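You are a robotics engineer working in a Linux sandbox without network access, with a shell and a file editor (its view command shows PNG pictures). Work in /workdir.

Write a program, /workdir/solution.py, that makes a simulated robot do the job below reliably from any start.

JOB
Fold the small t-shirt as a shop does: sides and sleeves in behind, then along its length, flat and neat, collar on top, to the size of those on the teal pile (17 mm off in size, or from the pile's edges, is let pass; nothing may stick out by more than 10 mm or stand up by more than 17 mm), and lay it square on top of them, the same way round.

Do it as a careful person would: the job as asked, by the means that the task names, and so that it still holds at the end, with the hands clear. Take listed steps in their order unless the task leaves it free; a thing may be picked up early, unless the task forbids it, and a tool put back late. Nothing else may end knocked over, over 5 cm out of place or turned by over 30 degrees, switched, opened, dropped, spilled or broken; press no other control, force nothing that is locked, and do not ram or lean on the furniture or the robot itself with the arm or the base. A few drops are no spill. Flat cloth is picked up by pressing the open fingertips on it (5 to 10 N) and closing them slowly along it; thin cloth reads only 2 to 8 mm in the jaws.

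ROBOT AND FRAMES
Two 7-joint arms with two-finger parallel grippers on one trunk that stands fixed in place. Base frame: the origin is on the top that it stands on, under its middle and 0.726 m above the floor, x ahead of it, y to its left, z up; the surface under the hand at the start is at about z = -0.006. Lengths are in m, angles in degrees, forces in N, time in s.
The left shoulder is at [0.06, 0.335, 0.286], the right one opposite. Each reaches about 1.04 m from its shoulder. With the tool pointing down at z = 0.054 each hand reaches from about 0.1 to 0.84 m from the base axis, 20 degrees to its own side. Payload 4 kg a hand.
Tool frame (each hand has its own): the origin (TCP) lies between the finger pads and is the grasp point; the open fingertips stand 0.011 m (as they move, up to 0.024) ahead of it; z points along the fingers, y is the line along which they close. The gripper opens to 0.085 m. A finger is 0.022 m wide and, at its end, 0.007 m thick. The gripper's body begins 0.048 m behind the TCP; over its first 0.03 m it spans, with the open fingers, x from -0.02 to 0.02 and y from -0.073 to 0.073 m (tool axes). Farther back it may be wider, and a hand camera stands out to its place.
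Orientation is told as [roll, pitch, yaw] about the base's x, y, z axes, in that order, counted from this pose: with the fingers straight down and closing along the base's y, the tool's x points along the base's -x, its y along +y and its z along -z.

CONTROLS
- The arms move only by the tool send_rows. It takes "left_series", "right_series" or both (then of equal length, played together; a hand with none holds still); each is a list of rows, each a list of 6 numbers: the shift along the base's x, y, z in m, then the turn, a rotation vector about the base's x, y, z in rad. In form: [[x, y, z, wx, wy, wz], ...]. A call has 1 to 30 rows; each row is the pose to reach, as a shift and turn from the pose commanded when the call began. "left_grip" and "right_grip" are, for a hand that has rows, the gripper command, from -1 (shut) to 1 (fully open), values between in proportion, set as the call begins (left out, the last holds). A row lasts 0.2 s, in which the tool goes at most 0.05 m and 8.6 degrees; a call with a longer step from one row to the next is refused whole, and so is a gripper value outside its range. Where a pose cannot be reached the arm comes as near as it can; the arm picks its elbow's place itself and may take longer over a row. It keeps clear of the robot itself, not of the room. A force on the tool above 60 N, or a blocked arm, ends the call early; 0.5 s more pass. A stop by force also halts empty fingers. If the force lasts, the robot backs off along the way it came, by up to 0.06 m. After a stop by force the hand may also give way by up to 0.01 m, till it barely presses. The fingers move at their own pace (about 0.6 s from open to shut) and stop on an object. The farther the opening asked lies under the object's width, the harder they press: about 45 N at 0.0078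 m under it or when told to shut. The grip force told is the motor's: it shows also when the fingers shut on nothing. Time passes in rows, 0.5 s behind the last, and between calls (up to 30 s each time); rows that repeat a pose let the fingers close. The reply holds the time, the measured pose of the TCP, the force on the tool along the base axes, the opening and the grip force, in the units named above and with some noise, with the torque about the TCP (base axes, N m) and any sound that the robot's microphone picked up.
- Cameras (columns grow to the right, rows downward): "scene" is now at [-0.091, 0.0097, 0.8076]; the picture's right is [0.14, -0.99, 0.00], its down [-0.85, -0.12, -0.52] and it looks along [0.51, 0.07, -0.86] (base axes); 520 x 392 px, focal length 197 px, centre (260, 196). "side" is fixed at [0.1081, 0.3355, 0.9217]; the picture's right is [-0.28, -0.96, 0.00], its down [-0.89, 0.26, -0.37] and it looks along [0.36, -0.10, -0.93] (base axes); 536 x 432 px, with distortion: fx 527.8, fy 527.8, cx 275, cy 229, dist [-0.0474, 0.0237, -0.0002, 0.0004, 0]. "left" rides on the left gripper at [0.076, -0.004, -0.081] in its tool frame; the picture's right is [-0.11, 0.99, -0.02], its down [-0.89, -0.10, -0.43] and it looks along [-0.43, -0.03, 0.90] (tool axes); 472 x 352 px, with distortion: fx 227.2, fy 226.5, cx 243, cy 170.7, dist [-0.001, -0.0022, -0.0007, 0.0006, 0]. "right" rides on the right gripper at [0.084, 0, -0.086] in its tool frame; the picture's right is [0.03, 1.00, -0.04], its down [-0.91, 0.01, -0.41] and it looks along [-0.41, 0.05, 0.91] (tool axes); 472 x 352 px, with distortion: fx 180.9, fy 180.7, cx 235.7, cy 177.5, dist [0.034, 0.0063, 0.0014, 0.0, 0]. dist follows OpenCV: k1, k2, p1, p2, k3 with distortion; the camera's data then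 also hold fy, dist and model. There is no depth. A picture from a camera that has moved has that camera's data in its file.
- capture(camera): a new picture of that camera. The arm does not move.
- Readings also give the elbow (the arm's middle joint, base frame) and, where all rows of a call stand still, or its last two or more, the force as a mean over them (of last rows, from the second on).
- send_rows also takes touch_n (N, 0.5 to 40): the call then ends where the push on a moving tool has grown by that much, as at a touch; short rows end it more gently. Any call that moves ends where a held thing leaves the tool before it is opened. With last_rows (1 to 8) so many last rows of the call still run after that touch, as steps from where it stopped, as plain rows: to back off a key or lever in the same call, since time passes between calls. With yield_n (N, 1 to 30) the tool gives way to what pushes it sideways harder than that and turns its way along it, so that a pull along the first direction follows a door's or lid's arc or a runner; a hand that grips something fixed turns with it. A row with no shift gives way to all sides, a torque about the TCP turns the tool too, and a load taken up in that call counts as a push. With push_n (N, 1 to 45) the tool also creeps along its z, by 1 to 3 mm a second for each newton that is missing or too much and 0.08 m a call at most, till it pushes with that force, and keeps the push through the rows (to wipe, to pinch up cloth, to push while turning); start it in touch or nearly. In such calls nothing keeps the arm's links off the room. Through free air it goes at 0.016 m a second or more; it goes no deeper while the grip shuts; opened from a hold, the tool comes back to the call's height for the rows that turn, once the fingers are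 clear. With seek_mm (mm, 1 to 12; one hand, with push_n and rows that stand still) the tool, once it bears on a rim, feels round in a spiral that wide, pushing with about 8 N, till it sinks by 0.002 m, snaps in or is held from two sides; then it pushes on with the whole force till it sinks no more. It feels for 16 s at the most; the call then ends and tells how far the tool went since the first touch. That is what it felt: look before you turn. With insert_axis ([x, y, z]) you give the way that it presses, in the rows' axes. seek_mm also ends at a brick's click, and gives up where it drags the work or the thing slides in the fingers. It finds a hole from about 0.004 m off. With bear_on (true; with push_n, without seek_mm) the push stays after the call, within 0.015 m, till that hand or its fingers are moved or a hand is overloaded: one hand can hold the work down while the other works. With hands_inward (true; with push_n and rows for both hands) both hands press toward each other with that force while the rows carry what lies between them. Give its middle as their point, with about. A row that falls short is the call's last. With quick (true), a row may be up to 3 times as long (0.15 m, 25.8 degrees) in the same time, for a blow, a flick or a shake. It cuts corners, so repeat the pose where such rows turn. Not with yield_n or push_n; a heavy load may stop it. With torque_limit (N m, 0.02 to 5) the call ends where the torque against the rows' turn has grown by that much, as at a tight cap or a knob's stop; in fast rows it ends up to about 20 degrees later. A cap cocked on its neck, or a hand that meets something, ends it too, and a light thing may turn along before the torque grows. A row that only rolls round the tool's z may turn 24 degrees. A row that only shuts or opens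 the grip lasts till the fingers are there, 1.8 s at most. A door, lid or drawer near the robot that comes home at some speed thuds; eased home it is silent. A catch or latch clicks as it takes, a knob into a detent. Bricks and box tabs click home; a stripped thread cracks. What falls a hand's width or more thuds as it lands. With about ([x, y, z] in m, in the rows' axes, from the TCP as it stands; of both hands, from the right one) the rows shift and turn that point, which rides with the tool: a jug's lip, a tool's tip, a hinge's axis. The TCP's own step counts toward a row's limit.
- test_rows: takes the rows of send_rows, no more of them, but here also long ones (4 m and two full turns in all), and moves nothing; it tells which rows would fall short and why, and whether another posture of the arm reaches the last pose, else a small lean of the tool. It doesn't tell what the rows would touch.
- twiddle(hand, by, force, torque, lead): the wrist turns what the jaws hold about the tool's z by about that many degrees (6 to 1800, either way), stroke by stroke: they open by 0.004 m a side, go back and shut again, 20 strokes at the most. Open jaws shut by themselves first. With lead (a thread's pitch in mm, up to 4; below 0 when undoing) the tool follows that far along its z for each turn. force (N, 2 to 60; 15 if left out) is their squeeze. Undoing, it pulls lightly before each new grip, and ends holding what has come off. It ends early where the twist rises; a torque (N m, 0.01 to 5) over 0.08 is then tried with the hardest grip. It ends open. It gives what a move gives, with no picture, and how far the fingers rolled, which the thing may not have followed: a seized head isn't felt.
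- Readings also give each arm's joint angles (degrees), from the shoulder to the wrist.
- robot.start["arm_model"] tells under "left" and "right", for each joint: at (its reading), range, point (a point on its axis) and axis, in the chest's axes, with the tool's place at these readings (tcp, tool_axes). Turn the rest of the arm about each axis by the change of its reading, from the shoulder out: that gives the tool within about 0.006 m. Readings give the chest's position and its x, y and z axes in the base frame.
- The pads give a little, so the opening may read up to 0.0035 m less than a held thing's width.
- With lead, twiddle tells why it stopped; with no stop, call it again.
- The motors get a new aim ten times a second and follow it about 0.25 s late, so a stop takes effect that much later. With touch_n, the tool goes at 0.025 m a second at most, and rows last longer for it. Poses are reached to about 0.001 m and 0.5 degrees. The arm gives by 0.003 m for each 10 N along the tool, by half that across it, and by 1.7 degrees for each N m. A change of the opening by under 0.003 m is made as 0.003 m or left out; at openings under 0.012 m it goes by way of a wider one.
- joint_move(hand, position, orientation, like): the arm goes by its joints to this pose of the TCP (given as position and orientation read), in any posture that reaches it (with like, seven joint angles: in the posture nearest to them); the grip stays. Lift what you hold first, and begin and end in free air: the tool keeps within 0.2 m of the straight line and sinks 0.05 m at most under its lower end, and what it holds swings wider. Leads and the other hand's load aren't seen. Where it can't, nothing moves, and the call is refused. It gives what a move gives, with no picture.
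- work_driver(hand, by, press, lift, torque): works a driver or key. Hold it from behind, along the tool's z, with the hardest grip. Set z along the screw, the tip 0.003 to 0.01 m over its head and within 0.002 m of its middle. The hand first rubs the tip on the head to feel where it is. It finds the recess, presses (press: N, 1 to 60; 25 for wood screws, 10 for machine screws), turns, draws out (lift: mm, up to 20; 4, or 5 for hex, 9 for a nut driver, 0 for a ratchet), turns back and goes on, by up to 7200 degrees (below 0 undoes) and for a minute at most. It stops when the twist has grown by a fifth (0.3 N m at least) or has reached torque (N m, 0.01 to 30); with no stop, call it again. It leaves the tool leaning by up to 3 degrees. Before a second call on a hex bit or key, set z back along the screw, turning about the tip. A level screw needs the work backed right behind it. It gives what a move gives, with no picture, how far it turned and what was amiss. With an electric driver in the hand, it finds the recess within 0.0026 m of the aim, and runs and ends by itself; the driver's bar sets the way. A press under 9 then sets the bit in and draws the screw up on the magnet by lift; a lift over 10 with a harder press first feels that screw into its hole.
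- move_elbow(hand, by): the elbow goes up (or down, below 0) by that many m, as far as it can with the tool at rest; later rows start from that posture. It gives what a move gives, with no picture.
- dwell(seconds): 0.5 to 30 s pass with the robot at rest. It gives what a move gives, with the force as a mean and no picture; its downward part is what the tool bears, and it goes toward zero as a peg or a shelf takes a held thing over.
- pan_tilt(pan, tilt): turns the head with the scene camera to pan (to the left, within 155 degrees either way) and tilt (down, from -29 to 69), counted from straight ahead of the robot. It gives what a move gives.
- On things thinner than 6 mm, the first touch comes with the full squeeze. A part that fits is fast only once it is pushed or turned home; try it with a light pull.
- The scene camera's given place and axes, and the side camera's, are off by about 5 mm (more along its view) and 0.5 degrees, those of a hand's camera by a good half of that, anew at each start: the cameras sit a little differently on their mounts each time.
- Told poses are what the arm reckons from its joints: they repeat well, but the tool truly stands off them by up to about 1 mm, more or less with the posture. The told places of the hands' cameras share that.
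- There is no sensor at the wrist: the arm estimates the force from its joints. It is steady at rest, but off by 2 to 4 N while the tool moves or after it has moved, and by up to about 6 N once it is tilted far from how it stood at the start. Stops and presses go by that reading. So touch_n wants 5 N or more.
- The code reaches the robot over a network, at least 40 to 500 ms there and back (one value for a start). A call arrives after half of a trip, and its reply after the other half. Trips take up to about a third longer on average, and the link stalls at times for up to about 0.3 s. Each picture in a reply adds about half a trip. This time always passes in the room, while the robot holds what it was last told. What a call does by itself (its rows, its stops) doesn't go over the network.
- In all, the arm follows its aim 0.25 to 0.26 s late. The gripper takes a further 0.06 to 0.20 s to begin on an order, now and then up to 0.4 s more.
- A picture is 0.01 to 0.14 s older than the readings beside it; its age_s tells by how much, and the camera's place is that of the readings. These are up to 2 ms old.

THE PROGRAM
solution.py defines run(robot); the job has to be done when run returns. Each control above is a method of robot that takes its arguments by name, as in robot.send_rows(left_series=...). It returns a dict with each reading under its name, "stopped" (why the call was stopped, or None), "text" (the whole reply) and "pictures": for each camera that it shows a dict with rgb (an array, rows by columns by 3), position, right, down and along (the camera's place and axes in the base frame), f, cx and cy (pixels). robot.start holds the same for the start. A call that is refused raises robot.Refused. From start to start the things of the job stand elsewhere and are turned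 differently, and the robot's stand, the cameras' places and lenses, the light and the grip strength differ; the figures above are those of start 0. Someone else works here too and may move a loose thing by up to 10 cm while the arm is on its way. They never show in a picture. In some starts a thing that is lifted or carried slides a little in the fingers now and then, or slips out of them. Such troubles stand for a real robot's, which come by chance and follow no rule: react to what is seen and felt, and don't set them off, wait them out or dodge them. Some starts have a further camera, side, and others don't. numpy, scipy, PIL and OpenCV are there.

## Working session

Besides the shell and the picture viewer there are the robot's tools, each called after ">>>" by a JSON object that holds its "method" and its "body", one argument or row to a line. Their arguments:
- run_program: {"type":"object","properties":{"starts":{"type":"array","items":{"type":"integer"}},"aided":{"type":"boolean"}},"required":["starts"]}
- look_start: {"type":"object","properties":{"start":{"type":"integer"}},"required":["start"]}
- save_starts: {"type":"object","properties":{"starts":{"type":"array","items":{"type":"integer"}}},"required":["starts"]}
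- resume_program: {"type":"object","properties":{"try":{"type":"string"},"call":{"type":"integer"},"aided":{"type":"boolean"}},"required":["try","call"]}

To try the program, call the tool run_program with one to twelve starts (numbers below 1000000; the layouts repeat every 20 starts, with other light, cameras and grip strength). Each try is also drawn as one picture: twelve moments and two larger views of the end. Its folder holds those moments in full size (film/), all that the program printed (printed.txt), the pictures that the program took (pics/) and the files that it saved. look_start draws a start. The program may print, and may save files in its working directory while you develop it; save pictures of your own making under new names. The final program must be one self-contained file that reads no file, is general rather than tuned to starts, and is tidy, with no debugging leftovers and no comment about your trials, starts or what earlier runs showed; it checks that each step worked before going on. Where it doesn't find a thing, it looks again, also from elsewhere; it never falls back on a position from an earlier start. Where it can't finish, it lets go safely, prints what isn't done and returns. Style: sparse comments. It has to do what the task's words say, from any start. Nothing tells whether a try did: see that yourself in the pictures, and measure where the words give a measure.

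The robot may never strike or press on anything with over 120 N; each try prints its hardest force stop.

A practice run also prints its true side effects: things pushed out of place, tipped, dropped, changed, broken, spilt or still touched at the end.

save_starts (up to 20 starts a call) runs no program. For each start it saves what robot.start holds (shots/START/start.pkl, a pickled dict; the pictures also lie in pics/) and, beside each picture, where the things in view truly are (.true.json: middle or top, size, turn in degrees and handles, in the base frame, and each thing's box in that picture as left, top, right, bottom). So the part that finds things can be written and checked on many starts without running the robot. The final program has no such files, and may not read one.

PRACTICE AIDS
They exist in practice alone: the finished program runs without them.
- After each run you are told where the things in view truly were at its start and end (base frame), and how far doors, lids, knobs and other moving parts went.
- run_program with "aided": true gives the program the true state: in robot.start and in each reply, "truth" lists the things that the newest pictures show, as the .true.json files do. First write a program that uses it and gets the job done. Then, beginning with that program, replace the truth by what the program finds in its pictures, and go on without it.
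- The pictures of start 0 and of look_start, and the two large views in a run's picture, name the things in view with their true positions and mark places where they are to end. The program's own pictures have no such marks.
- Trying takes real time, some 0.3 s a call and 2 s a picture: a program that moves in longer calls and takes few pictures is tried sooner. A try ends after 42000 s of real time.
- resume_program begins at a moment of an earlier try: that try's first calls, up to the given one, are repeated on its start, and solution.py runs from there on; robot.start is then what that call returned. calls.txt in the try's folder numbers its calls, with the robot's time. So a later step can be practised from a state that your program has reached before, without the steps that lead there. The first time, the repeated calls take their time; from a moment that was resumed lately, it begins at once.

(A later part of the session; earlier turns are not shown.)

View /workdir/a.png

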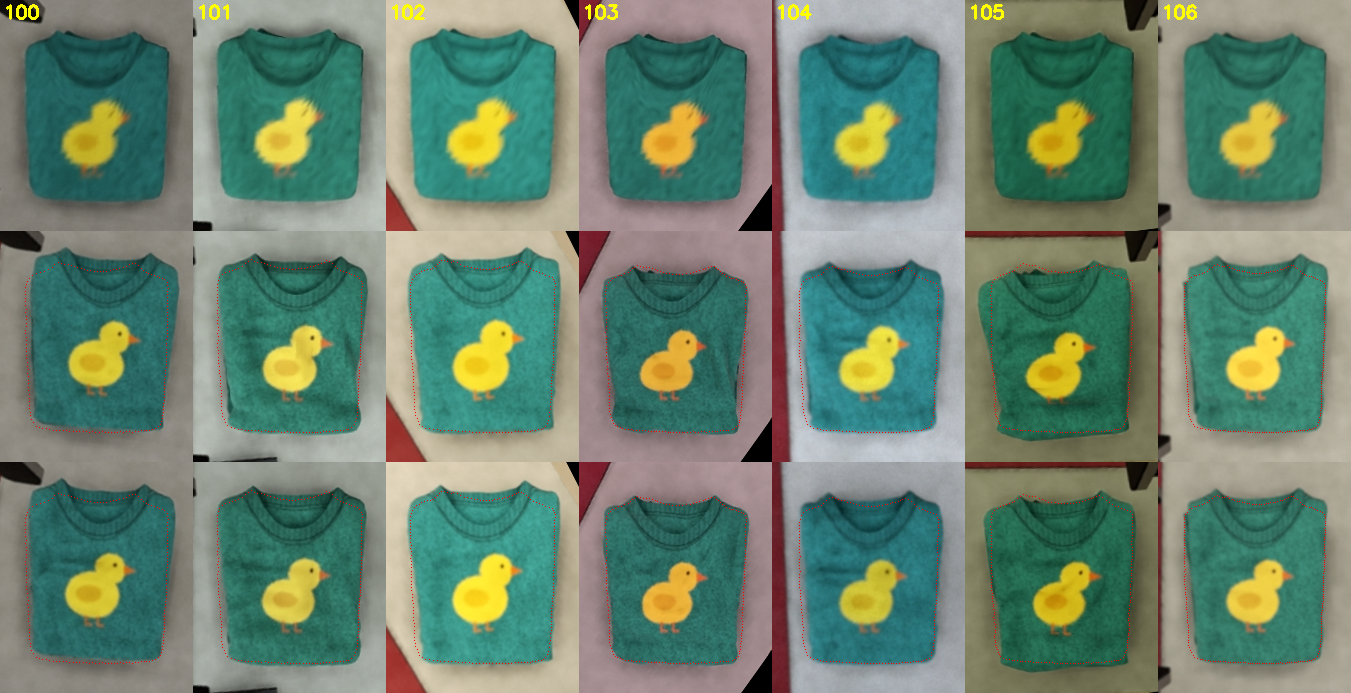

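View /workdir/runs/042_start100/film.png

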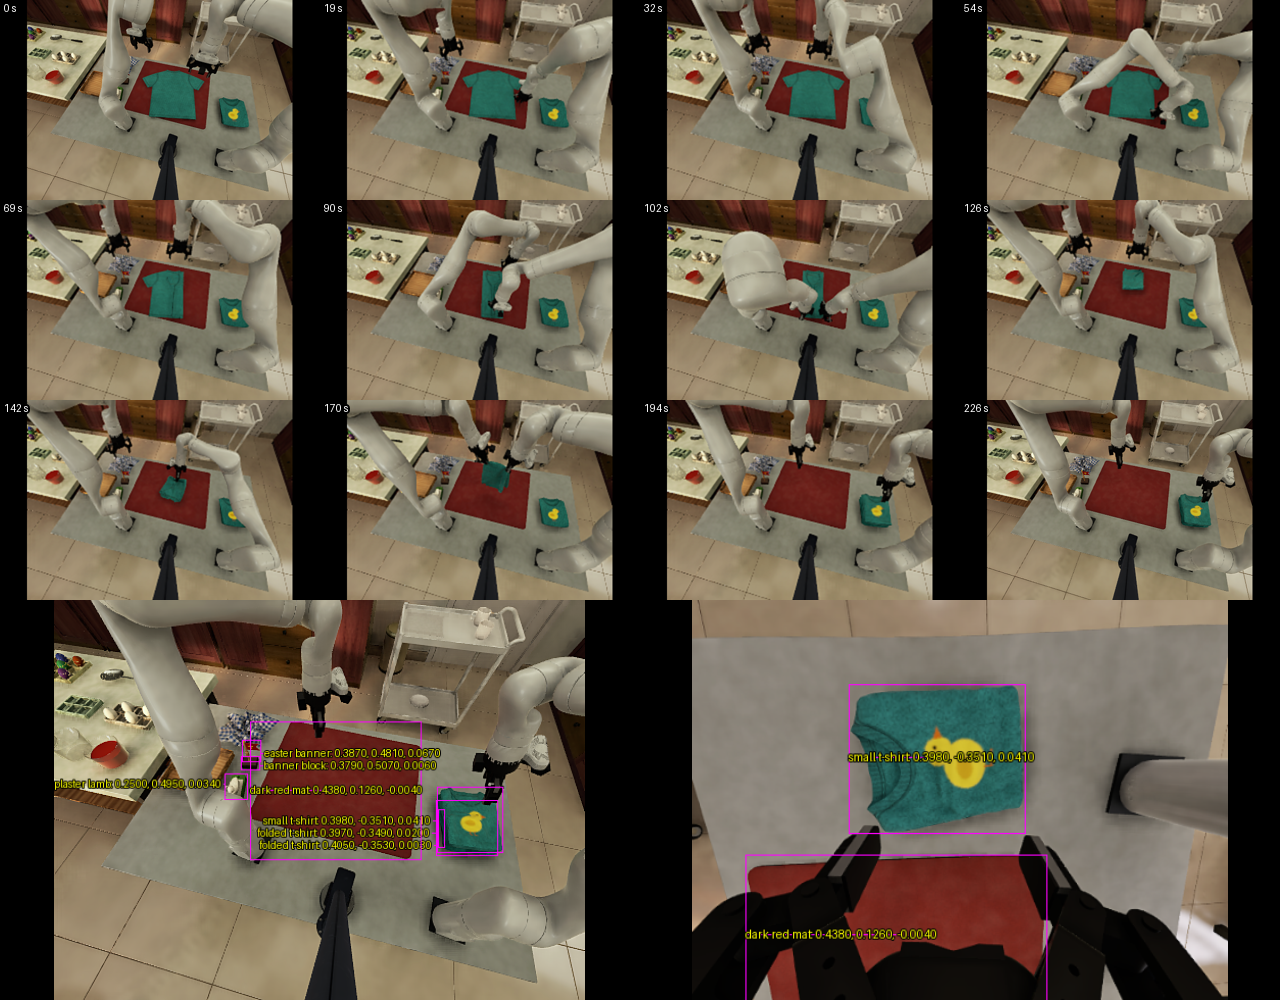

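```bash
cd /workdir; cmp solution.py runs/042_start100/solution.py && echo same; awk '{printf "%s:%s:%s ",$1,$2,substr($4,1,3); if(NF>4) printf "<%s> ",$0}' runs/042_start105/calls.txt; echo; echo; awk '{printf "%s:%s:%s ",$1,$2,substr($4,1,3)}' runs/042_start100/calls.txt; echo; grep -h -B6 -A3 "NOTE.*force" runs/020_start41/log.txt runs/021_start59/log.txt | cut -c1-190 | head -24
```

```text
same
1:6.9:sen 2:7.7:sen 3:7.9:cap 4:11.3:sen 5:11.4:cap 6:15.4:sen 7:19.4:sen 8:20.7:sen 9:21.5:sen 10:24.8:sen 11:24.9:cap 12:28.1:sen 13:28.2:cap 14:29.6:sen 15:29.8:cap 16:33.9:sen 17:34.0:cap 18:36.1:sen 19:36.3:cap 20:40.1:joi 21:46.9:sen 22:48.2:sen 23:48.3:cap 24:50.3:sen 25:51.6:sen 26:53.0:sen 27:54.4:sen 28:58.3:sen 29:59.3:sen 30:61.1:sen 31:67.8:sen 32:68.6:sen 33:68.8:cap 34:70.8:sen 35:71.0:cap 36:77.3:sen 37:77.5:cap 38:79.5:sen 39:80.8:sen 40:82.2:sen 41:83.6:sen 42:87.5:sen 43:88.7:sen 44:90.4:sen 45:96.1:sen 46:96.2:cap 47:98.3:sen 48:98.4:cap 49:102.2:sen 50:102.4:cap 51:104.3:sen 52:105.7:sen 53:106.8:sen 54:108.2:sen 55:112.8:sen 56:114.1:sen 57:115.8:sen 58:119.5:sen 59:119.6:cap 60:123.0:sen 61:123.2:cap 62:125.2:sen 63:126.5:sen 64:127.9:sen 65:129.2:sen 66:135.9:sen 67:137.2:sen 68:139.0:sen 69:142.4:sen 70:142.6:cap 71:146.3:sen 72:146.5:cap 73:149.7:sen 74:155.0:sen 75:155.1:cap 76:157.1:sen 77:158.5:sen 78:159.8:sen 79:161.2:sen 80:164.8:sen 81:171.6:sen 82:176.7:sen 83:176.8:cap 84:177.1:cap 85:178.8:sen 86:180.1:sen 87:181.8:sen 88:186.0:sen 89:189.3:sen 90:189.5:cap 91:193.0:joi 92:196.4:sen 93:200.4:sen 94:203.7:sen 95:203.8:cap 96:207.4:sen 97:214.1:sen 98:220.8:sen 99:223.6:sen 100:226.9:sen 101:227.1:cap 

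1:5.8:sen 2:6.0:cap 3:9.0:sen 4:9.2:cap 5:13.2:sen 6:17.8:sen 7:19.1:sen 8:20.0:sen 9:23.3:sen 10:23.5:cap 11:26.5:sen 12:26.6:cap 13:28.1:sen 14:28.2:cap 15:32.0:sen 16:32.1:cap 17:34.1:sen 18:34.3:cap 19:37.6:joi 20:41.6:joi 21:48.2:sen 22:49.2:sen 23:49.4:cap 24:51.3:sen 25:52.6:sen 26:54.0:sen 27:55.4:sen 28:59.2:sen 29:60.5:sen 30:62.3:sen 31:68.7:sen 32:68.9:cap 33:70.9:sen 34:71.0:cap 35:77.2:sen 36:77.3:cap 37:79.2:sen 38:80.6:sen 39:82.0:sen 40:83.3:sen 41:87.2:sen 42:88.2:sen 43:90.0:sen 44:95.7:sen 45:95.8:cap 46:97.8:sen 47:97.9:cap 48:102.0:sen 49:102.2:cap 50:104.1:sen 51:105.4:sen 52:106.8:sen 53:108.2:sen 54:112.9:sen 55:114.0:sen 56:115.8:sen 57:119.4:sen 58:119.6:cap 59:126.0:joi 60:129.2:sen 61:129.4:cap 62:131.3:sen 63:132.7:sen 64:134.1:sen 65:135.6:sen 66:142.3:sen 67:143.3:sen 68:145.0:sen 69:148.2:sen 70:148.4:cap 71:152.1:sen 72:152.2:cap 73:155.1:sen 74:160.4:sen 75:160.5:cap 76:162.5:sen 77:163.8:sen 78:165.2:sen 79:166.5:sen 80:170.1:sen 81:176.8:sen 82:181.9:sen 83:182.0:cap 84:182.2:cap 85:184.0:sen 86:185.0:sen 87:186.8:sen 88:190.3:sen 89:193.6:sen 90:193.7:cap 91:196.6:joi 92:199.0:joi 93:200.8:sen 94:204.6:sen 95:206.0:sen 96:206.2:cap 97:208.3:sen 98:214.9:sen 99:221.6:sen 100:224.4:sen 101:225.9:sen 102:226.0:cap 
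[40] t=93.8 fold_length/turn_up/pinch/travel/trace r p=[0.1681, -0.0327, 0.0792] o=[-9.7, -6.2, 110.5] F=[-0.9, 0.3, 0.3] w=0.0356 g=0.0 q=[84, 21, 12, 139, -3, 9, -139] 
[41] SNAP right fold_length/turn_up/pinch/unmoved [0.393, 0.036, 0.007] 0.026
[42] t=96.2 fold_length/turn_up/pinch/trace l p=[0.1658, 0.0936, 0.0259] o=[1.6, 0.8, -108.8] F=[-0.7, -0.1, 4.1] w=0.036 g=0.4 q=[68, 31, 0, 142, 15, 7, -154] 
[42] t=96.2 fold_length/turn_up/pinch/trace r p=[0.1677, -0.0309, 0.0269] o=[-10.0, -6.0, 110.7] F=[-1.5, 2.2, 4.5] w=0.0356 g=0.1 q=[80, 32, 8, 142, -6, -4, -138] 
[43] t=97.1 fold_length/turn_up/pinch l p=[0.1712, 0.092, 0.0264] o=[1.8, 0.7, -109.0] F=[-1.9, -0.8, 4.8] w=0.0252 g=0.0 q=[67, 31, 0, 141, 15, 8, -153] 
[43] t=97.1 fold_length/turn_up/pinch r p=[0.1712, -0.0299, 0.0268] o=[-9.8, -5.8, 110.6] F=[-3.1, -1.1, 3.5] w=0.0263 g=1.3 q=[79, 32, 7, 141, -5, -3, -138] 
NOTE 44 fold_length/turn_up/pinch ['stops so far: 1, the hardest at 60 N', 'stopped in row 1 (right hand): the force on the tool passed its limit at 60 N (the readings are from after the sto
[44] t=98.3 fold_length/turn_up/pinch l p=[0.1747, 0.0905, 0.0277] o=[1.8, 0.7, -109.0] F=[-1.0, 0.3, 2.3] w=0.014 g=0.1 q=[66, 31, -1, 141, 15, 8, -152] stopped in row 1 (right hand):
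[44] t=98.3 fold_length/turn_up/pinch r p=[0.1766, -0.0277, 0.0262] o=[-9.7, -6.2, 110.6] F=[-1.2, 2.1, 2.1] w=0.0144 g=0.6 q=[77, 32, 6, 140, -4, -4, -137] stopped in row 1 (right hand):
NOTE 45 fold_length/turn_up/pinch ['stops so far: 1, the hardest at 60 N']
--
[49] t=102.9 fold_length/turn_up/pinch/travel/trace r p=[0.2357, -0.072, 0.0813] o=[-8.5, -3.5, 112.6] F=[0.4, -0.6, 0.3] w=0.0364 g=0.1 q=[56, 21, -2, 138, 13, 13, -138] 
[50] SNAP right fold_length/turn_up/pinch/unmoved [0.456, 0.001, 0.011] 0.042
[51] t=104.9 fold_length/turn_up/pinch/trace l p=[0.2278, 0.0359, 0.0307] o=[10.2, -4.6, -107.3] F=[0.9, 0.5, -0.5] w=0.0364 g=0.1 q=[70, 32, 7, 137, 23, 1, -160] 
[51] t=104.9 fold_length/turn_up/pinch/trace r p=[0.236, -0.0712, 0.03] o=[-8.6, -3.5, 112.7] F=[0.5, 0.2, -0.7] w=0.0364 g=0.0 q=[61, 31, 4, 140, 14, 0, -139] 
[52] t=106.2 fold_length/turn_up/pinch l p=[0.2312, 0.0345, 0.0305] o=[10.0, -4.5, -107.3] F=[-1.4, 1.6, 4.4] w=0.0259 g=1.8 q=[68, 32, 6, 136, 24, 2, -160] 
[52] t=106.2 fold_length/turn_up/pinch r p=[0.2399, -0.07, 0.0299] o=[-8.4, -3.4, 112.7] F=[-2.8, -0.6, 3.0] w=0.0256 g=1.1 q=[60, 31, 3, 140, 14, 0, -138] 
NOTE 53 fold_length/turn_up/pinch ['stops so far: 1, the hardest at 60 N', 'stopped in row 1 (left hand): the force on the tool passed its limit at 60 N (the readings are from after the stop
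[53] t=107.2 fold_length/turn_up/pinch l p=[0.2366, 0.0318, 0.0305] o=[9.7, -4.4, -107.2] F=[0.2, 1.1, 1.9] w=0.0128 g=0.6 q=[66, 32, 5, 135, 24, 3, -159] stopped in row 1 (left hand): 
[53] t=107.2 fold_length/turn_up/pinch r p=[0.2451, -0.0668, 0.0303] o=[-8.5, -3.8, 112.6] F=[0.6, -0.1, 1.1] w=0.0131 g=0.8 q=[58, 31, 3, 139, 14, 1, -138] stopped in row 1 (left hand): 
NOTE 54 fold_length/turn_up/pinch ['stops so far: 1, the hardest at 60 N']
```

>>> {"method": "run_program", "body": {
  "starts": [107,108,109,110,111,112,113],
  "aided": false
}}

```text
start 107: the program ran to its end; ended at 236 s after 110 calls; force stops 0; side effects: none; picture: runs/043_start107/film.png
truly, at the start (base frame, m): small t-shirt middle [0.444, 0.017, -0.002], its own corners (two of the hem, then the upper outer ends) [[0.245, -0.188, -0.003], [0.186, 0.14, -0.002], [0.512, 0.286, -0.002], [0.601, -0.211, -0.002]], the middle of its top edge [0.643, 0.053, -0.003], 100% lying open; easter banner middle [0.415, 0.363, 0.065], turned -93.0 degrees; banner block middle [0.416, 0.391, 0.004], turned -93.0 degrees; dark red mat middle [0.46, -0.01, -0.006], turned -84.0 degrees; plaster lamb middle [0.278, 0.363, 0.032], turned -177.0 degrees; checked napkin middle [0.574, 0.487, 0.003], its own corners [[0.467, 0.594, -0.008], [0.493, 0.38, -0.008], [0.678, 0.368, -0.008], [0.647, 0.601, -0.008]], 48% lying open; folded t-shirt middle [0.406, -0.475, 0.021]; folded t-shirt middle [0.414, -0.478, 0.001]; square basket middle [0.315, 0.55, 0.007], turned -76.0 degrees
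truly, at the end (base frame, m): small t-shirt middle [0.404, -0.481, 0.037], its own corners (two of the hem, then the upper outer ends) [[0.489, -0.407, 0.035], [0.511, -0.464, 0.033], [0.414, -0.424, 0.035], [0.469, -0.51, 0.036]], the middle of its top edge [0.497, -0.43, 0.035], 26% lying open; folded t-shirt middle [0.402, -0.478, 0.017]; folded t-shirt middle [0.413, -0.478, 0.0]; easter banner middle [0.415, 0.363, 0.065], turned -93.0 degrees; banner block middle [0.416, 0.391, 0.004], turned -93.0 degrees; plaster lamb middle [0.278, 0.363, 0.032], turned -177.0 degrees; dark red mat middle [0.46, -0.01, -0.006], turned -84.0 degrees; checked napkin middle [0.574, 0.487, 0.003], its own corners [[0.467, 0.594, -0.008], [0.493, 0.38, -0.008], [0.678, 0.368, -0.008], [0.647, 0.601, -0.008]], 48% lying open; square basket middle [0.315, 0.55, 0.007], turned -76.0 degrees

start 108: the program ran to its end; ended at 223 s after 99 calls; force stops 0; side effects: none; picture: runs/043_start108/film.png
truly, at the start (base frame, m): small t-shirt middle [0.432, 0.025, 0.003], its own corners (two of the hem, then the upper outer ends) [[0.215, -0.16, 0.003], [0.187, 0.171, 0.003], [0.525, 0.286, 0.004], [0.567, -0.217, 0.004]], the middle of its top edge [0.634, 0.042, 0.003], 100% lying open; easter banner middle [0.471, 0.405, 0.07], turned -75.0 degrees; banner block middle [0.464, 0.432, 0.009], turned -75.0 degrees; checked napkin middle [0.634, 0.505, 0.008], its own corners [[0.545, 0.628, -0.003], [0.537, 0.412, -0.003], [0.718, 0.371, -0.003], [0.723, 0.606, -0.003]], 48% lying open; plaster lamb middle [0.313, 0.433, 0.037], turned 175.0 degrees; dark red mat middle [0.41, 0.043, -0.001], turned -92.0 degrees; square basket middle [0.402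, 0.637, 0.012], turned -93.0 degrees; folded t-shirt middle [0.487, -0.421, 0.027]
truly, at the end (base frame, m): small t-shirt middle [0.481, -0.423, 0.042], its own corners (two of the hem, then the upper outer ends) [[0.589, -0.414, 0.041], [0.568, -0.473, 0.039], [0.539, -0.393, 0.045], [0.508, -0.485, 0.045]], the middle of its top edge [0.588, -0.446, 0.039], 26% lying open; folded t-shirt middle [0.485, -0.421, 0.023]; easter banner middle [0.471, 0.405, 0.07], turned -75.0 degrees; dark red mat middle [0.41, 0.043, -0.001], turned -92.0 degrees; banner block middle [0.464, 0.432, 0.009], turned -75.0 degrees; plaster lamb middle [0.313, 0.433, 0.037], turned 175.0 degrees; checked napkin middle [0.634, 0.505, 0.008], its own corners [[0.545, 0.628, -0.003], [0.537, 0.412, -0.003], [0.718, 0.371, -0.003], [0.723, 0.606, -0.003]], 48% lying open

start 109: the program ran to its end; ended at 223 s after 99 calls; force stops 0; side effects: none; picture: runs/043_start109/film.png
truly, at the start (base frame, m): small t-shirt middle [0.44, -0.026, 0.002], its own corners (two of the hem, then the upper outer ends) [[0.233, -0.222, 0.002], [0.188, 0.108, 0.002], [0.519, 0.24, 0.003], [0.588, -0.26, 0.003]], the middle of its top edge [0.641, 0.002, 0.002], 100% lying open; easter banner middle [0.408, 0.342, 0.069], turned -87.0 degrees; banner block middle [0.407, 0.369, 0.008], turned -87.0 degrees; checked napkin middle [0.565, 0.469, 0.007], its own corners [[0.459, 0.578, -0.003], [0.482, 0.363, -0.003], [0.667, 0.348, -0.003], [0.639, 0.582, -0.003]], 48% lying open; dark red mat middle [0.41, -0.02, -0.002], turned -83.0 degrees; plaster lamb middle [0.26, 0.344, 0.036], turned -174.0 degrees; folded t-shirt middle [0.428, -0.484, 0.026]; folded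 t-shirt middle [0.431, -0.492, 0.006]
truly, at the end (base frame, m): small t-shirt middle [0.422, -0.482, 0.041], its own corners (two of the hem, then the upper outer ends) [[0.517, -0.511, 0.038], [0.489, -0.571, 0.038], [0.479, -0.474, 0.041], [0.425, -0.542, 0.05]], the middle of its top edge [0.519, -0.526, 0.038], 26% lying open; folded t-shirt middle [0.426, -0.483, 0.022]; easter banner middle [0.408, 0.342, 0.069], turned -87.0 degrees; folded t-shirt middle [0.431, -0.492, 0.005]; banner block middle [0.407, 0.369, 0.008], turned -87.0 degrees; plaster lamb middle [0.26, 0.344, 0.036], turned -174.0 degrees; dark red mat middle [0.41, -0.02, -0.002], turned -83.0 degrees; checked napkin middle [0.565, 0.469, 0.007], its own corners [[0.459, 0.578, -0.003], [0.482, 0.363, -0.003], [0.667, 0.348, -0.003], [0.639, 0.582, -0.003]], 48% lying open; square basket middle [0.312, 0.558, 0.011], turned -80.0 degrees

start 110: the program ran to its end; ended at 238 s after 102 calls; force stops 0; side effects: none; picture: runs/043_start110/film.png
truly, at the start (base frame, m): small t-shirt middle [0.472, -0.092, 0.003], its own corners (two of the hem, then the upper outer ends) [[0.288, -0.31, 0.002], [0.206, 0.012, 0.003], [0.52, 0.181, 0.003], [0.645, -0.308, 0.003]], the middle of its top edge [0.668, -0.042, 0.002], 100% lying open; easter banner middle [0.424, 0.296, 0.07], turned -83.0 degrees; dark red mat middle [0.405, -0.069, -0.001], turned -85.0 degrees; banner block middle [0.42, 0.323, 0.009], turned -83.0 degrees; plaster lamb middle [0.306, 0.314, 0.037], turned -173.0 degrees; folded t-shirt middle [0.476, -0.547, 0.026]; folded t-shirt middle [0.479, -0.555, 0.006]
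truly, at the end (base frame, m): small t-shirt middle [0.465, -0.542, 0.045], its own corners (two of the hem, then the upper outer ends) [[0.561, -0.576, 0.045], [0.533, -0.625, 0.043], [0.523, -0.518, 0.041], [0.482, -0.613, 0.053]], the middle of its top edge [0.566, -0.592, 0.039], 27% lying open; easter banner middle [0.424, 0.296, 0.07], turned -83.0 degrees; folded t-shirt middle [0.475, -0.546, 0.023]; folded t-shirt middle [0.479, -0.555, 0.005]; banner block middle [0.42, 0.323, 0.009], turned -83.0 degrees; plaster lamb middle [0.306, 0.314, 0.037], turned -173.0 degrees; checked napkin middle [0.595, 0.432, 0.008], its own corners [[0.486, 0.538, -0.003], [0.515, 0.324, -0.003], [0.7, 0.314, -0.003], [0.666, 0.547, -0.003]], 48% lying open; dark red mat middle [0.405, -0.069, -0.001], turned -85.0 degrees; square basket middle [0.35, 0.512, 0.012], turned -80.0 degrees

start 111: the program ran to its end; ended at 227 s after 98 calls; force stops 0; side effects: none; picture: runs/043_start111/film.png
truly, at the start (base frame, m): small t-shirt middle [0.466, 0.079, 0.0], its own corners (two of the hem, then the upper outer ends) [[0.226, -0.075, 0.0], [0.243, 0.257, 0.0], [0.594, 0.325, 0.001], [0.567, -0.179, 0.001]], the middle of its top edge [0.668, 0.068, 0.0], 100% lying open; easter banner middle [0.532, 0.454, 0.067], turned -49.0 degrees; banner block middle [0.514, 0.475, 0.006], turned -49.0 degrees; plaster lamb middle [0.372, 0.486, 0.034], turned 169.0 degrees; dark red mat middle [0.431, 0.1, -0.004], turned -98.0 degrees; folded t-shirt middle [0.429, -0.338, 0.024]; folded t-shirt middle [0.435, -0.344, 0.004]
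truly, at the end (base frame, m): small t-shirt middle [0.42, -0.341, 0.04], its own corners (two of the hem, then the upper outer ends) [[0.518, -0.316, 0.039], [0.527, -0.376, 0.037], [0.47, -0.294, 0.039], [0.453, -0.399, 0.044]], the middle of its top edge [0.53, -0.339, 0.036], 26% lying open; folded t-shirt middle [0.427, -0.338, 0.02]; folded t-shirt middle [0.435, -0.344, 0.003]; dark red mat middle [0.431, 0.1, -0.004], turned -98.0 degrees; easter banner middle [0.532, 0.454, 0.067], turned -49.0 degrees; plaster lamb middle [0.372, 0.486, 0.034], turned 169.0 degrees; banner block middle [0.514, 0.475, 0.006], turned -49.0 degrees

start 112: the program ran to its end; ended at 243 s after 100 calls; force stops 0; side effects: none; picture: runs/043_start112/film.png
truly, at the start (base frame, m): small t-shirt middle [0.477, 0.001, 0.002], its own corners (two of the hem, then the upper outer ends) [[0.244, -0.165, 0.001], [0.246, 0.168, 0.002], [0.592, 0.252, 0.002], [0.59, -0.252, 0.002]], the middle of its top edge [0.679, 0.0, 0.001], 100% lying open; easter banner middle [0.528, 0.364, 0.068], turned -77.0 degrees; dark red mat middle [0.443, 0.005, -0.003], turned -95.0 degrees; banner block middle [0.522, 0.391, 0.007], turned -77.0 degrees; plaster lamb middle [0.358, 0.398, 0.035], turned -158.0 degrees; folded t-shirt middle [0.477, -0.436, 0.025]; checked napkin middle [0.689, 0.459, 0.007], its own corners [[0.606, 0.586, -0.004], [0.588, 0.371, -0.004], [0.767, 0.321, -0.004], [0.783, 0.556, -0.004]], 48% lying open; folded t-shirt middle [0.482, -0.443, 0.005]; square basket middle [0.44, 0.576, 0.01], turned -91.0 degrees
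truly, at the end (base frame, m): small t-shirt middle [0.467, -0.437, 0.043], its own corners (two of the hem, then the upper outer ends) [[0.572, -0.435, 0.038], [0.564, -0.504, 0.039], [0.512, -0.383, 0.041], [0.493, -0.488, 0.048]], the middle of its top edge [0.574, -0.454, 0.038], 25% lying open; folded t-shirt middle [0.476, -0.436, 0.023]; folded t-shirt middle [0.481, -0.443, 0.005]; easter banner middle [0.528, 0.364, 0.068], turned -77.0 degrees; plaster lamb middle [0.358, 0.398, 0.035], turned -158.0 degrees; banner block middle [0.522, 0.391, 0.007], turned -77.0 degrees; dark red mat middle [0.443, 0.005, -0.003], turned -95.0 degrees; square basket middle [0.44, 0.576, 0.01], turned -91.0 degrees; checked napkin middle [0.689, 0.459, 0.007], its own corners [[0.606, 0.586, -0.004], [0.588, 0.371, -0.004], [0.767, 0.321, -0.004], [0.783, 0.556, -0.004]], 48% lying open

start 113: the program ran to its end; ended at 214 s after 99 calls; force stops 0; side effects: none; picture: runs/043_start113/film.png
truly, at the start (base frame, m): small t-shirt middle [0.452, 0.011, 0.006], its own corners (two of the hem, then the upper outer ends) [[0.225, -0.162, 0.005], [0.216, 0.171, 0.006], [0.56, 0.266, 0.006], [0.574, -0.238, 0.006]], the middle of its top edge [0.655, 0.016, 0.005], 100% lying open; easter banner middle [0.457, 0.389, 0.073], turned -97.0 degrees; dark red mat middle [0.458, 0.012, 0.002], turned -92.0 degrees; banner block middle [0.46, 0.416, 0.012], turned -97.0 degrees; plaster lamb middle [0.342, 0.423, 0.04], turned 167.0 degrees; folded t-shirt middle [0.315, -0.413, 0.029]; checked napkin middle [0.654, 0.481, 0.011], its own corners [[0.568, 0.605, 0.0], [0.555, 0.39, 0.0], [0.736, 0.346, 0.0], [0.746, 0.581, 0.0]], 48% lying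 open; folded t-shirt middle [0.32, -0.42, 0.009]
truly, at the end (base frame, m): small t-shirt middle [0.305, -0.415, 0.045], its own corners (two of the hem, then the upper outer ends) [[0.406, -0.418, 0.044], [0.401, -0.489, 0.042], [0.358, -0.368, 0.046], [0.335, -0.472, 0.048]], the middle of its top edge [0.415, -0.43, 0.042], 26% lying open; folded t-shirt middle [0.313, -0.413, 0.026]; folded t-shirt middle [0.32, -0.42, 0.009]; easter banner middle [0.457, 0.389, 0.073], turned -97.0 degrees; banner block middle [0.46, 0.416, 0.012], turned -97.0 degrees; plaster lamb middle [0.342, 0.423, 0.04], turned 167.0 degrees; dark red mat middle [0.458, 0.012, 0.002], turned -92.0 degrees; checked napkin middle [0.654, 0.481, 0.011], its own corners [[0.568, 0.605, 0.0], [0.555, 0.39, 0.0], [0.736, 0.346, 0.0], [0.746, 0.581, 0.0]], 48% lying open; square basket middle [0.423, 0.588, 0.015], turned -94.0 degrees
```

```bash
cd /workdir && python3 dev/fin.py 043
```

```text
043_start107 pile [188, 222] end [195, 227] over fold/collar/l/r [0, 4, 0, 7] looks 3 
043_start108 pile [186, 221] end [191, 225] over fold/collar/l/r [-1, 6, -1, 6] looks 2 
043_start109 pile [186, 222] end [191, 221] over fold/collar/l/r [-1, 0, 0, 5] looks 2 
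043_start110 pile [185, 220] end [192, 230] over fold/collar/l/r [7, 3, 0, 7] looks 2 
043_start111 pile [188, 224] end [193, 229] over fold/collar/l/r [4, 2, -2, 7] looks 2 
043_start112 pile [186, 220] end [185, 223] over fold/collar/l/r [2, 1, -3, 2] looks 2 
043_start113 pile [185, 219] end [190, 226] over fold/collar/l/r [2, 5, -2, 7] looks 2 
```

View /workdir/a.png

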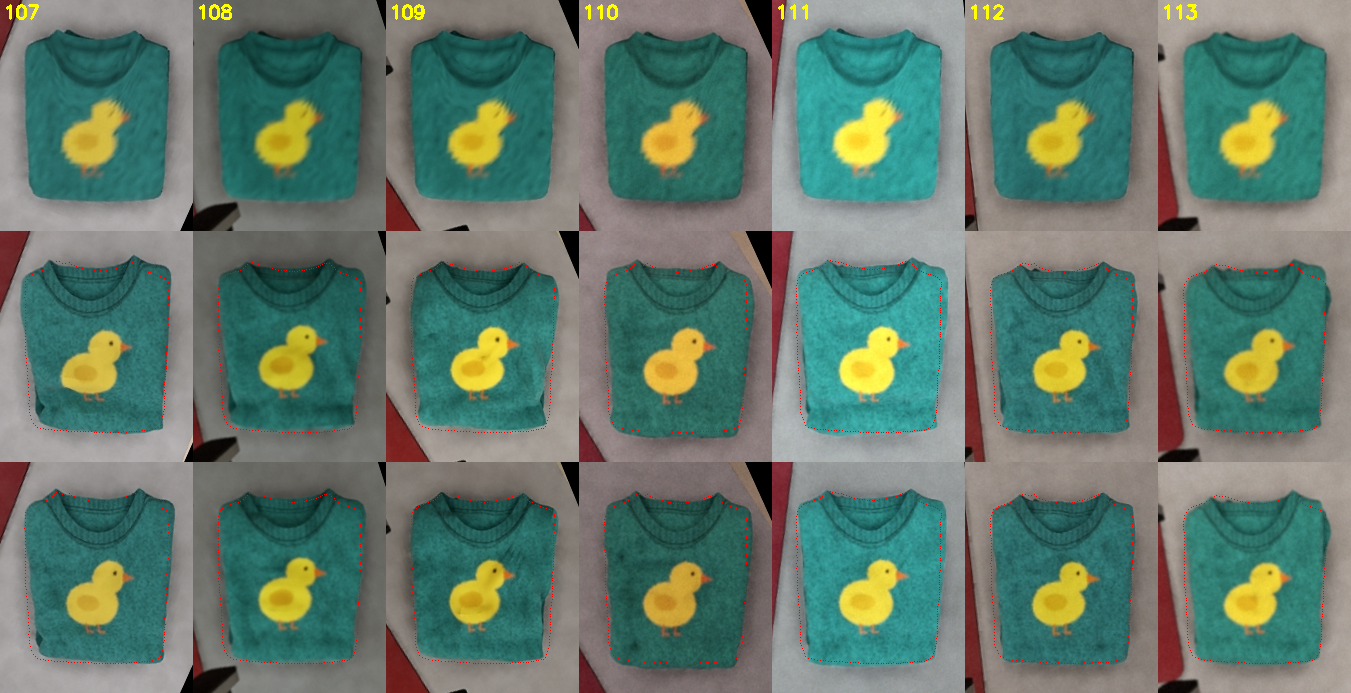

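>>> {"method": "run_program", "body": {
  "starts": [114,115,116,117,118,119],
  "aided": false
}}

```text
start 114: the program ran to its end; ended at 211 s after 97 calls; force stops 0; side effects: none; picture: runs/044_start114/film.png
truly, at the start (base frame, m): small t-shirt middle [0.408, 0.099, 0.001], its own corners (two of the hem, then the upper outer ends) [[0.217, -0.114, 0.0], [0.146, 0.212, 0.001], [0.466, 0.37, 0.001], [0.574, -0.124, 0.001]], the middle of its top edge [0.606, 0.142, 0.0], 100% lying open; easter banner middle [0.346, 0.508, 0.067], turned -107.0 degrees; folded t-shirt middle [0.515, -0.292, 0.024]; dark red mat middle [0.407, 0.132, -0.004], turned -85.0 degrees; banner block middle [0.353, 0.534, 0.006], turned -106.0 degrees; folded t-shirt middle [0.522, -0.296, 0.004]; checked napkin middle [0.538, 0.62, 0.006], its own corners [[0.435, 0.731, -0.005], [0.454, 0.516, -0.005], [0.639, 0.498, -0.005], [0.614, 0.732, -0.005]], 48% lying open; plaster lamb middle [0.227, 0.499, 0.034], turned -146.0 degrees
truly, at the end (base frame, m): small t-shirt middle [0.507, -0.293, 0.041], its own corners (two of the hem, then the upper outer ends) [[0.602, -0.25, 0.037], [0.589, -0.298, 0.05], [0.534, -0.233, 0.038], [0.561, -0.341, 0.044]], the middle of its top edge [0.618, -0.275, 0.036], 26% lying open; folded t-shirt middle [0.514, -0.292, 0.021]; folded t-shirt middle [0.522, -0.296, 0.003]; dark red mat middle [0.407, 0.132, -0.004], turned -85.0 degrees; easter banner middle [0.346, 0.508, 0.067], turned -107.0 degrees; banner block middle [0.353, 0.534, 0.006], turned -106.0 degrees; plaster lamb middle [0.227, 0.499, 0.034], turned -146.0 degrees

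start 115: the program ran to its end; ended at 270 s after 104 calls; force stops 0; side effects: none; picture: runs/044_start115/film.png
truly, at the start (base frame, m): small t-shirt middle [0.428, 0.056, 0.005], its own corners (two of the hem, then the upper outer ends) [[0.225, -0.145, 0.004], [0.173, 0.184, 0.005], [0.501, 0.324, 0.005], [0.581, -0.175, 0.006]], the middle of its top edge [0.628, 0.088, 0.004], 100% lying open; easter banner middle [0.408, 0.415, 0.072], turned -111.0 degrees; folded t-shirt middle [0.507, -0.399, 0.028]; folded t-shirt middle [0.515, -0.396, 0.008]; dark red mat middle [0.436, 0.06, 0.001], turned -86.0 degrees; banner block middle [0.418, 0.44, 0.011], turned -111.0 degrees; plaster lamb middle [0.263, 0.427, 0.039], turned -157.0 degrees; checked napkin middle [0.571, 0.538, 0.01], its own corners [[0.47, 0.651, -0.001], [0.483, 0.436, -0.001], [0.667, 0.413, -0.001], [0.65, 0.647, -0.001]], 48% lying open
truly, at the end (base frame, m): small t-shirt middle [0.503, -0.404, 0.047], its own corners (two of the hem, then the upper outer ends) [[0.513, -0.298, 0.042], [0.589, -0.336, 0.043], [0.482, -0.346, 0.046], [0.564, -0.372, 0.055]], the middle of its top edge [0.556, -0.307, 0.041], 27% lying open; folded t-shirt middle [0.506, -0.4, 0.026]; folded t-shirt middle [0.515, -0.397, 0.008]; easter banner middle [0.408, 0.415, 0.072], turned -111.0 degrees; dark red mat middle [0.436, 0.06, 0.001], turned -86.0 degrees; banner block middle [0.418, 0.44, 0.011], turned -111.0 degrees; plaster lamb middle [0.263, 0.427, 0.039], turned -157.0 degrees; checked napkin middle [0.571, 0.538, 0.01], its own corners [[0.47, 0.651, -0.001], [0.483, 0.436, -0.001], [0.667, 0.413, -0.001], [0.65, 0.647, -0.001]], 48% lying open

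start 116: the program ran to its end; ended at 221 s after 98 calls; force stops 0; side effects: none; picture: runs/044_start116/film.png
truly, at the start (base frame, m): small t-shirt middle [0.47, -0.027, -0.002], its own corners (two of the hem, then the upper outer ends) [[0.265, -0.226, -0.003], [0.216, 0.103, -0.002], [0.545, 0.24, -0.002], [0.621, -0.259, -0.002]], the middle of its top edge [0.67, 0.003, -0.003], 100% lying open; easter banner middle [0.432, 0.375, 0.065], turned -88.0 degrees; folded t-shirt middle [0.498, -0.445, 0.021]; dark red mat middle [0.419, 0.007, -0.006], turned -86.0 degrees; folded t-shirt middle [0.496, -0.453, 0.001]; plaster lamb middle [0.31, 0.392, 0.032], turned -163.0 degrees; banner block middle [0.431, 0.402, 0.004], turned -88.0 degrees
truly, at the end (base frame, m): small t-shirt middle [0.495, -0.44, 0.038], its own corners (two of the hem, then the upper outer ends) [[0.562, -0.532, 0.038], [0.501, -0.555, 0.035], [0.561, -0.446, 0.036], [0.465, -0.496, 0.043]], the middle of its top edge [0.546, -0.535, 0.039], 26% lying open; folded t-shirt middle [0.498, -0.443, 0.018]; folded t-shirt middle [0.496, -0.453, 0.001]; easter banner middle [0.432, 0.375, 0.065], turned -88.0 degrees; banner block middle [0.431, 0.402, 0.004], turned -88.0 degrees; plaster lamb middle [0.31, 0.392, 0.032], turned -163.0 degrees; dark red mat middle [0.419, 0.007, -0.006], turned -86.0 degrees; checked napkin middle [0.604, 0.492, 0.003], its own corners [[0.503, 0.605, -0.008], [0.517, 0.389, -0.008], [0.701, 0.367, -0.008], [0.683, 0.601, -0.008]], 48% lying open; square basket middle [0.362, 0.571, 0.007], turned -87.0 degrees

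start 117: the program ran to its end; ended at 236 s after 101 calls; force stops 0; side effects: none; picture: runs/044_start117/film.png
truly, at the start (base frame, m): small t-shirt middle [0.411, -0.019, 0.004], its own corners (two of the hem, then the upper outer ends) [[0.166, -0.165, 0.003], [0.194, 0.167, 0.004], [0.547, 0.223, 0.005], [0.504, -0.28, 0.005]], the middle of its top edge [0.613, -0.036, 0.003], 100% lying open; easter banner middle [0.447, 0.35, 0.071], turned -97.0 degrees; banner block middle [0.45, 0.377, 0.01], turned -97.0 degrees; plaster lamb middle [0.33, 0.39, 0.038], turned -176.0 degrees; checked napkin middle [0.645, 0.441, 0.009], its own corners [[0.565, 0.57, -0.002], [0.542, 0.355, -0.002], [0.72, 0.301, -0.002], [0.742, 0.536, -0.002]], 48% lying open; dark red mat middle [0.378, -0.007, 0.0], turned -97.0 degrees; folded t-shirt middle [0.386, -0.479, 0.027]; folded t-shirt middle [0.384, -0.487, 0.007]; square basket middle [0.404, 0.565, 0.013], turned -95.0 degrees
truly, at the end (base frame, m): small t-shirt middle [0.378, -0.469, 0.045], its own corners (two of the hem, then the upper outer ends) [[0.455, -0.55, 0.042], [0.398, -0.581, 0.042], [0.44, -0.48, 0.043], [0.357, -0.527, 0.047]], the middle of its top edge [0.441, -0.558, 0.044], 27% lying open; folded t-shirt middle [0.384, -0.477, 0.024]; easter banner middle [0.447, 0.35, 0.071], turned -97.0 degrees; folded t-shirt middle [0.384, -0.487, 0.007]; banner block middle [0.45, 0.377, 0.01], turned -97.0 degrees; plaster lamb middle [0.33, 0.39, 0.038], turned -176.0 degrees; dark red mat middle [0.378, -0.007, 0.0], turned -97.0 degrees; checked napkin middle [0.645, 0.441, 0.009], its own corners [[0.565, 0.57, -0.002], [0.542, 0.355, -0.002], [0.72, 0.301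, -0.002], [0.742, 0.536, -0.002]], 48% lying open; square basket middle [0.404, 0.565, 0.013], turned -95.0 degrees

start 118: the program ran to its end; ended at 224 s after 102 calls; force stops 0; side effects: none; picture: runs/044_start118/film.png
truly, at the start (base frame, m): small t-shirt middle [0.421, -0.018, 0.005], its own corners (two of the hem, then the upper outer ends) [[0.187, -0.182, 0.005], [0.191, 0.151, 0.005], [0.539, 0.232, 0.006], [0.527, -0.27, 0.004]], the middle of its top edge [0.624, -0.021, 0.004], 100% lying open; easter banner middle [0.475, 0.368, 0.072], turned -96.0 degrees; banner block middle [0.477, 0.395, 0.011], turned -96.0 degrees; dark red mat middle [0.361, 0.016, 0.001], turned -97.0 degrees; plaster lamb middle [0.325, 0.412, 0.039], turned 178.0 degrees; checked napkin middle [0.64, 0.453, 0.01], its own corners [[0.559, 0.581, 0.0], [0.537, 0.366, 0.0], [0.715, 0.314, 0.0], [0.736, 0.548, 0.0]], 48% lying open; folded t-shirt middle [0.284, -0.466, 0.029]
truly, at the end (base frame, m): small t-shirt middle [0.275, -0.466, 0.044], its own corners (two of the hem, then the upper outer ends) [[0.369, -0.425, 0.042], [0.368, -0.487, 0.048], [0.314, -0.415, 0.043], [0.326, -0.518, 0.052]], the middle of its top edge [0.386, -0.458, 0.041], 25% lying open; folded t-shirt middle [0.282, -0.466, 0.025]; folded t-shirt middle [0.29, -0.471, 0.008]; easter banner middle [0.475, 0.368, 0.072], turned -96.0 degrees; banner block middle [0.477, 0.395, 0.011], turned -96.0 degrees; plaster lamb middle [0.325, 0.412, 0.039], turned 178.0 degrees; dark red mat middle [0.361, 0.016, 0.001], turned -97.0 degrees; checked napkin middle [0.64, 0.453, 0.01], its own corners [[0.559, 0.581, 0.0], [0.537, 0.366, 0.0], [0.715, 0.314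, 0.0], [0.736, 0.548, 0.0]], 48% lying open; square basket middle [0.389, 0.578, 0.014], turned -91.0 degrees

start 119: the program ran to its end; ended at 234 s after 99 calls; force stops 0; side effects: none; picture: runs/044_start119/film.png
truly, at the start (base frame, m): small t-shirt middle [0.457, -0.003, 0.006], its own corners (two of the hem, then the upper outer ends) [[0.231, -0.178, 0.005], [0.219, 0.155, 0.006], [0.561, 0.254, 0.006], [0.581, -0.25, 0.006]], the middle of its top edge [0.659, 0.005, 0.005], 100% lying open; dark red mat middle [0.446, 0.029, 0.001], turned -94.0 degrees; easter banner middle [0.446, 0.396, 0.072], turned -82.0 degrees; banner block middle [0.442, 0.423, 0.011], turned -82.0 degrees; plaster lamb middle [0.334, 0.422, 0.039], turned 141.0 degrees; folded t-shirt middle [0.306, -0.419, 0.029]; folded t-shirt middle [0.314, -0.422, 0.009]; checked napkin middle [0.658, 0.492, 0.011], its own corners [[0.574, 0.617, 0.0], [0.558, 0.402, 0.0], [0.738, 0.355, 0.0], [0.751, 0.59, 0.0]], 48% lying open
truly, at the end (base frame, m): small t-shirt middle [0.296, -0.424, 0.045], its own corners (two of the hem, then the upper outer ends) [[0.369, -0.373, 0.048], [0.411, -0.428, 0.042], [0.334, -0.363, 0.045], [0.353, -0.466, 0.049]], the middle of its top edge [0.403, -0.39, 0.041], 27% lying open; folded t-shirt middle [0.302, -0.419, 0.025]; folded t-shirt middle [0.313, -0.422, 0.008]; easter banner middle [0.446, 0.396, 0.072], turned -82.0 degrees; dark red mat middle [0.446, 0.029, 0.001], turned -94.0 degrees; banner block middle [0.442, 0.423, 0.011], turned -82.0 degrees; plaster lamb middle [0.334, 0.422, 0.039], turned 141.0 degrees; checked napkin middle [0.658, 0.492, 0.011], its own corners [[0.574, 0.617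, 0.0], [0.558, 0.402, 0.0], [0.738, 0.355, 0.0], [0.751, 0.59, 0.0]], 48% lying open
```

```bash
cd /workdir && python3 dev/fin.py 044
```

```text
044_start114 pile [186, 220] end [187, 227] over fold/collar/l/r [2, 5, -2, 3] looks 2 
044_start115 pile [184, 219] end [192, 223] over fold/collar/l/r [1, 4, 6, 2] looks 2 
044_start116 pile [186, 221] end [188, 227] over fold/collar/l/r [-2, 8, -1, 3] looks 2 
044_start117 pile [182, 216] end [194, 223] over fold/collar/l/r [5, 2, 6, 5] looks 2 
044_start118 pile [185, 220] end [187, 222] over fold/collar/l/r [0, 1, -1, 2] looks 2 
044_start119 pile [185, 220] end [190, 225] over fold/collar/l/r [3, 1, -5, 10] looks 2 
```

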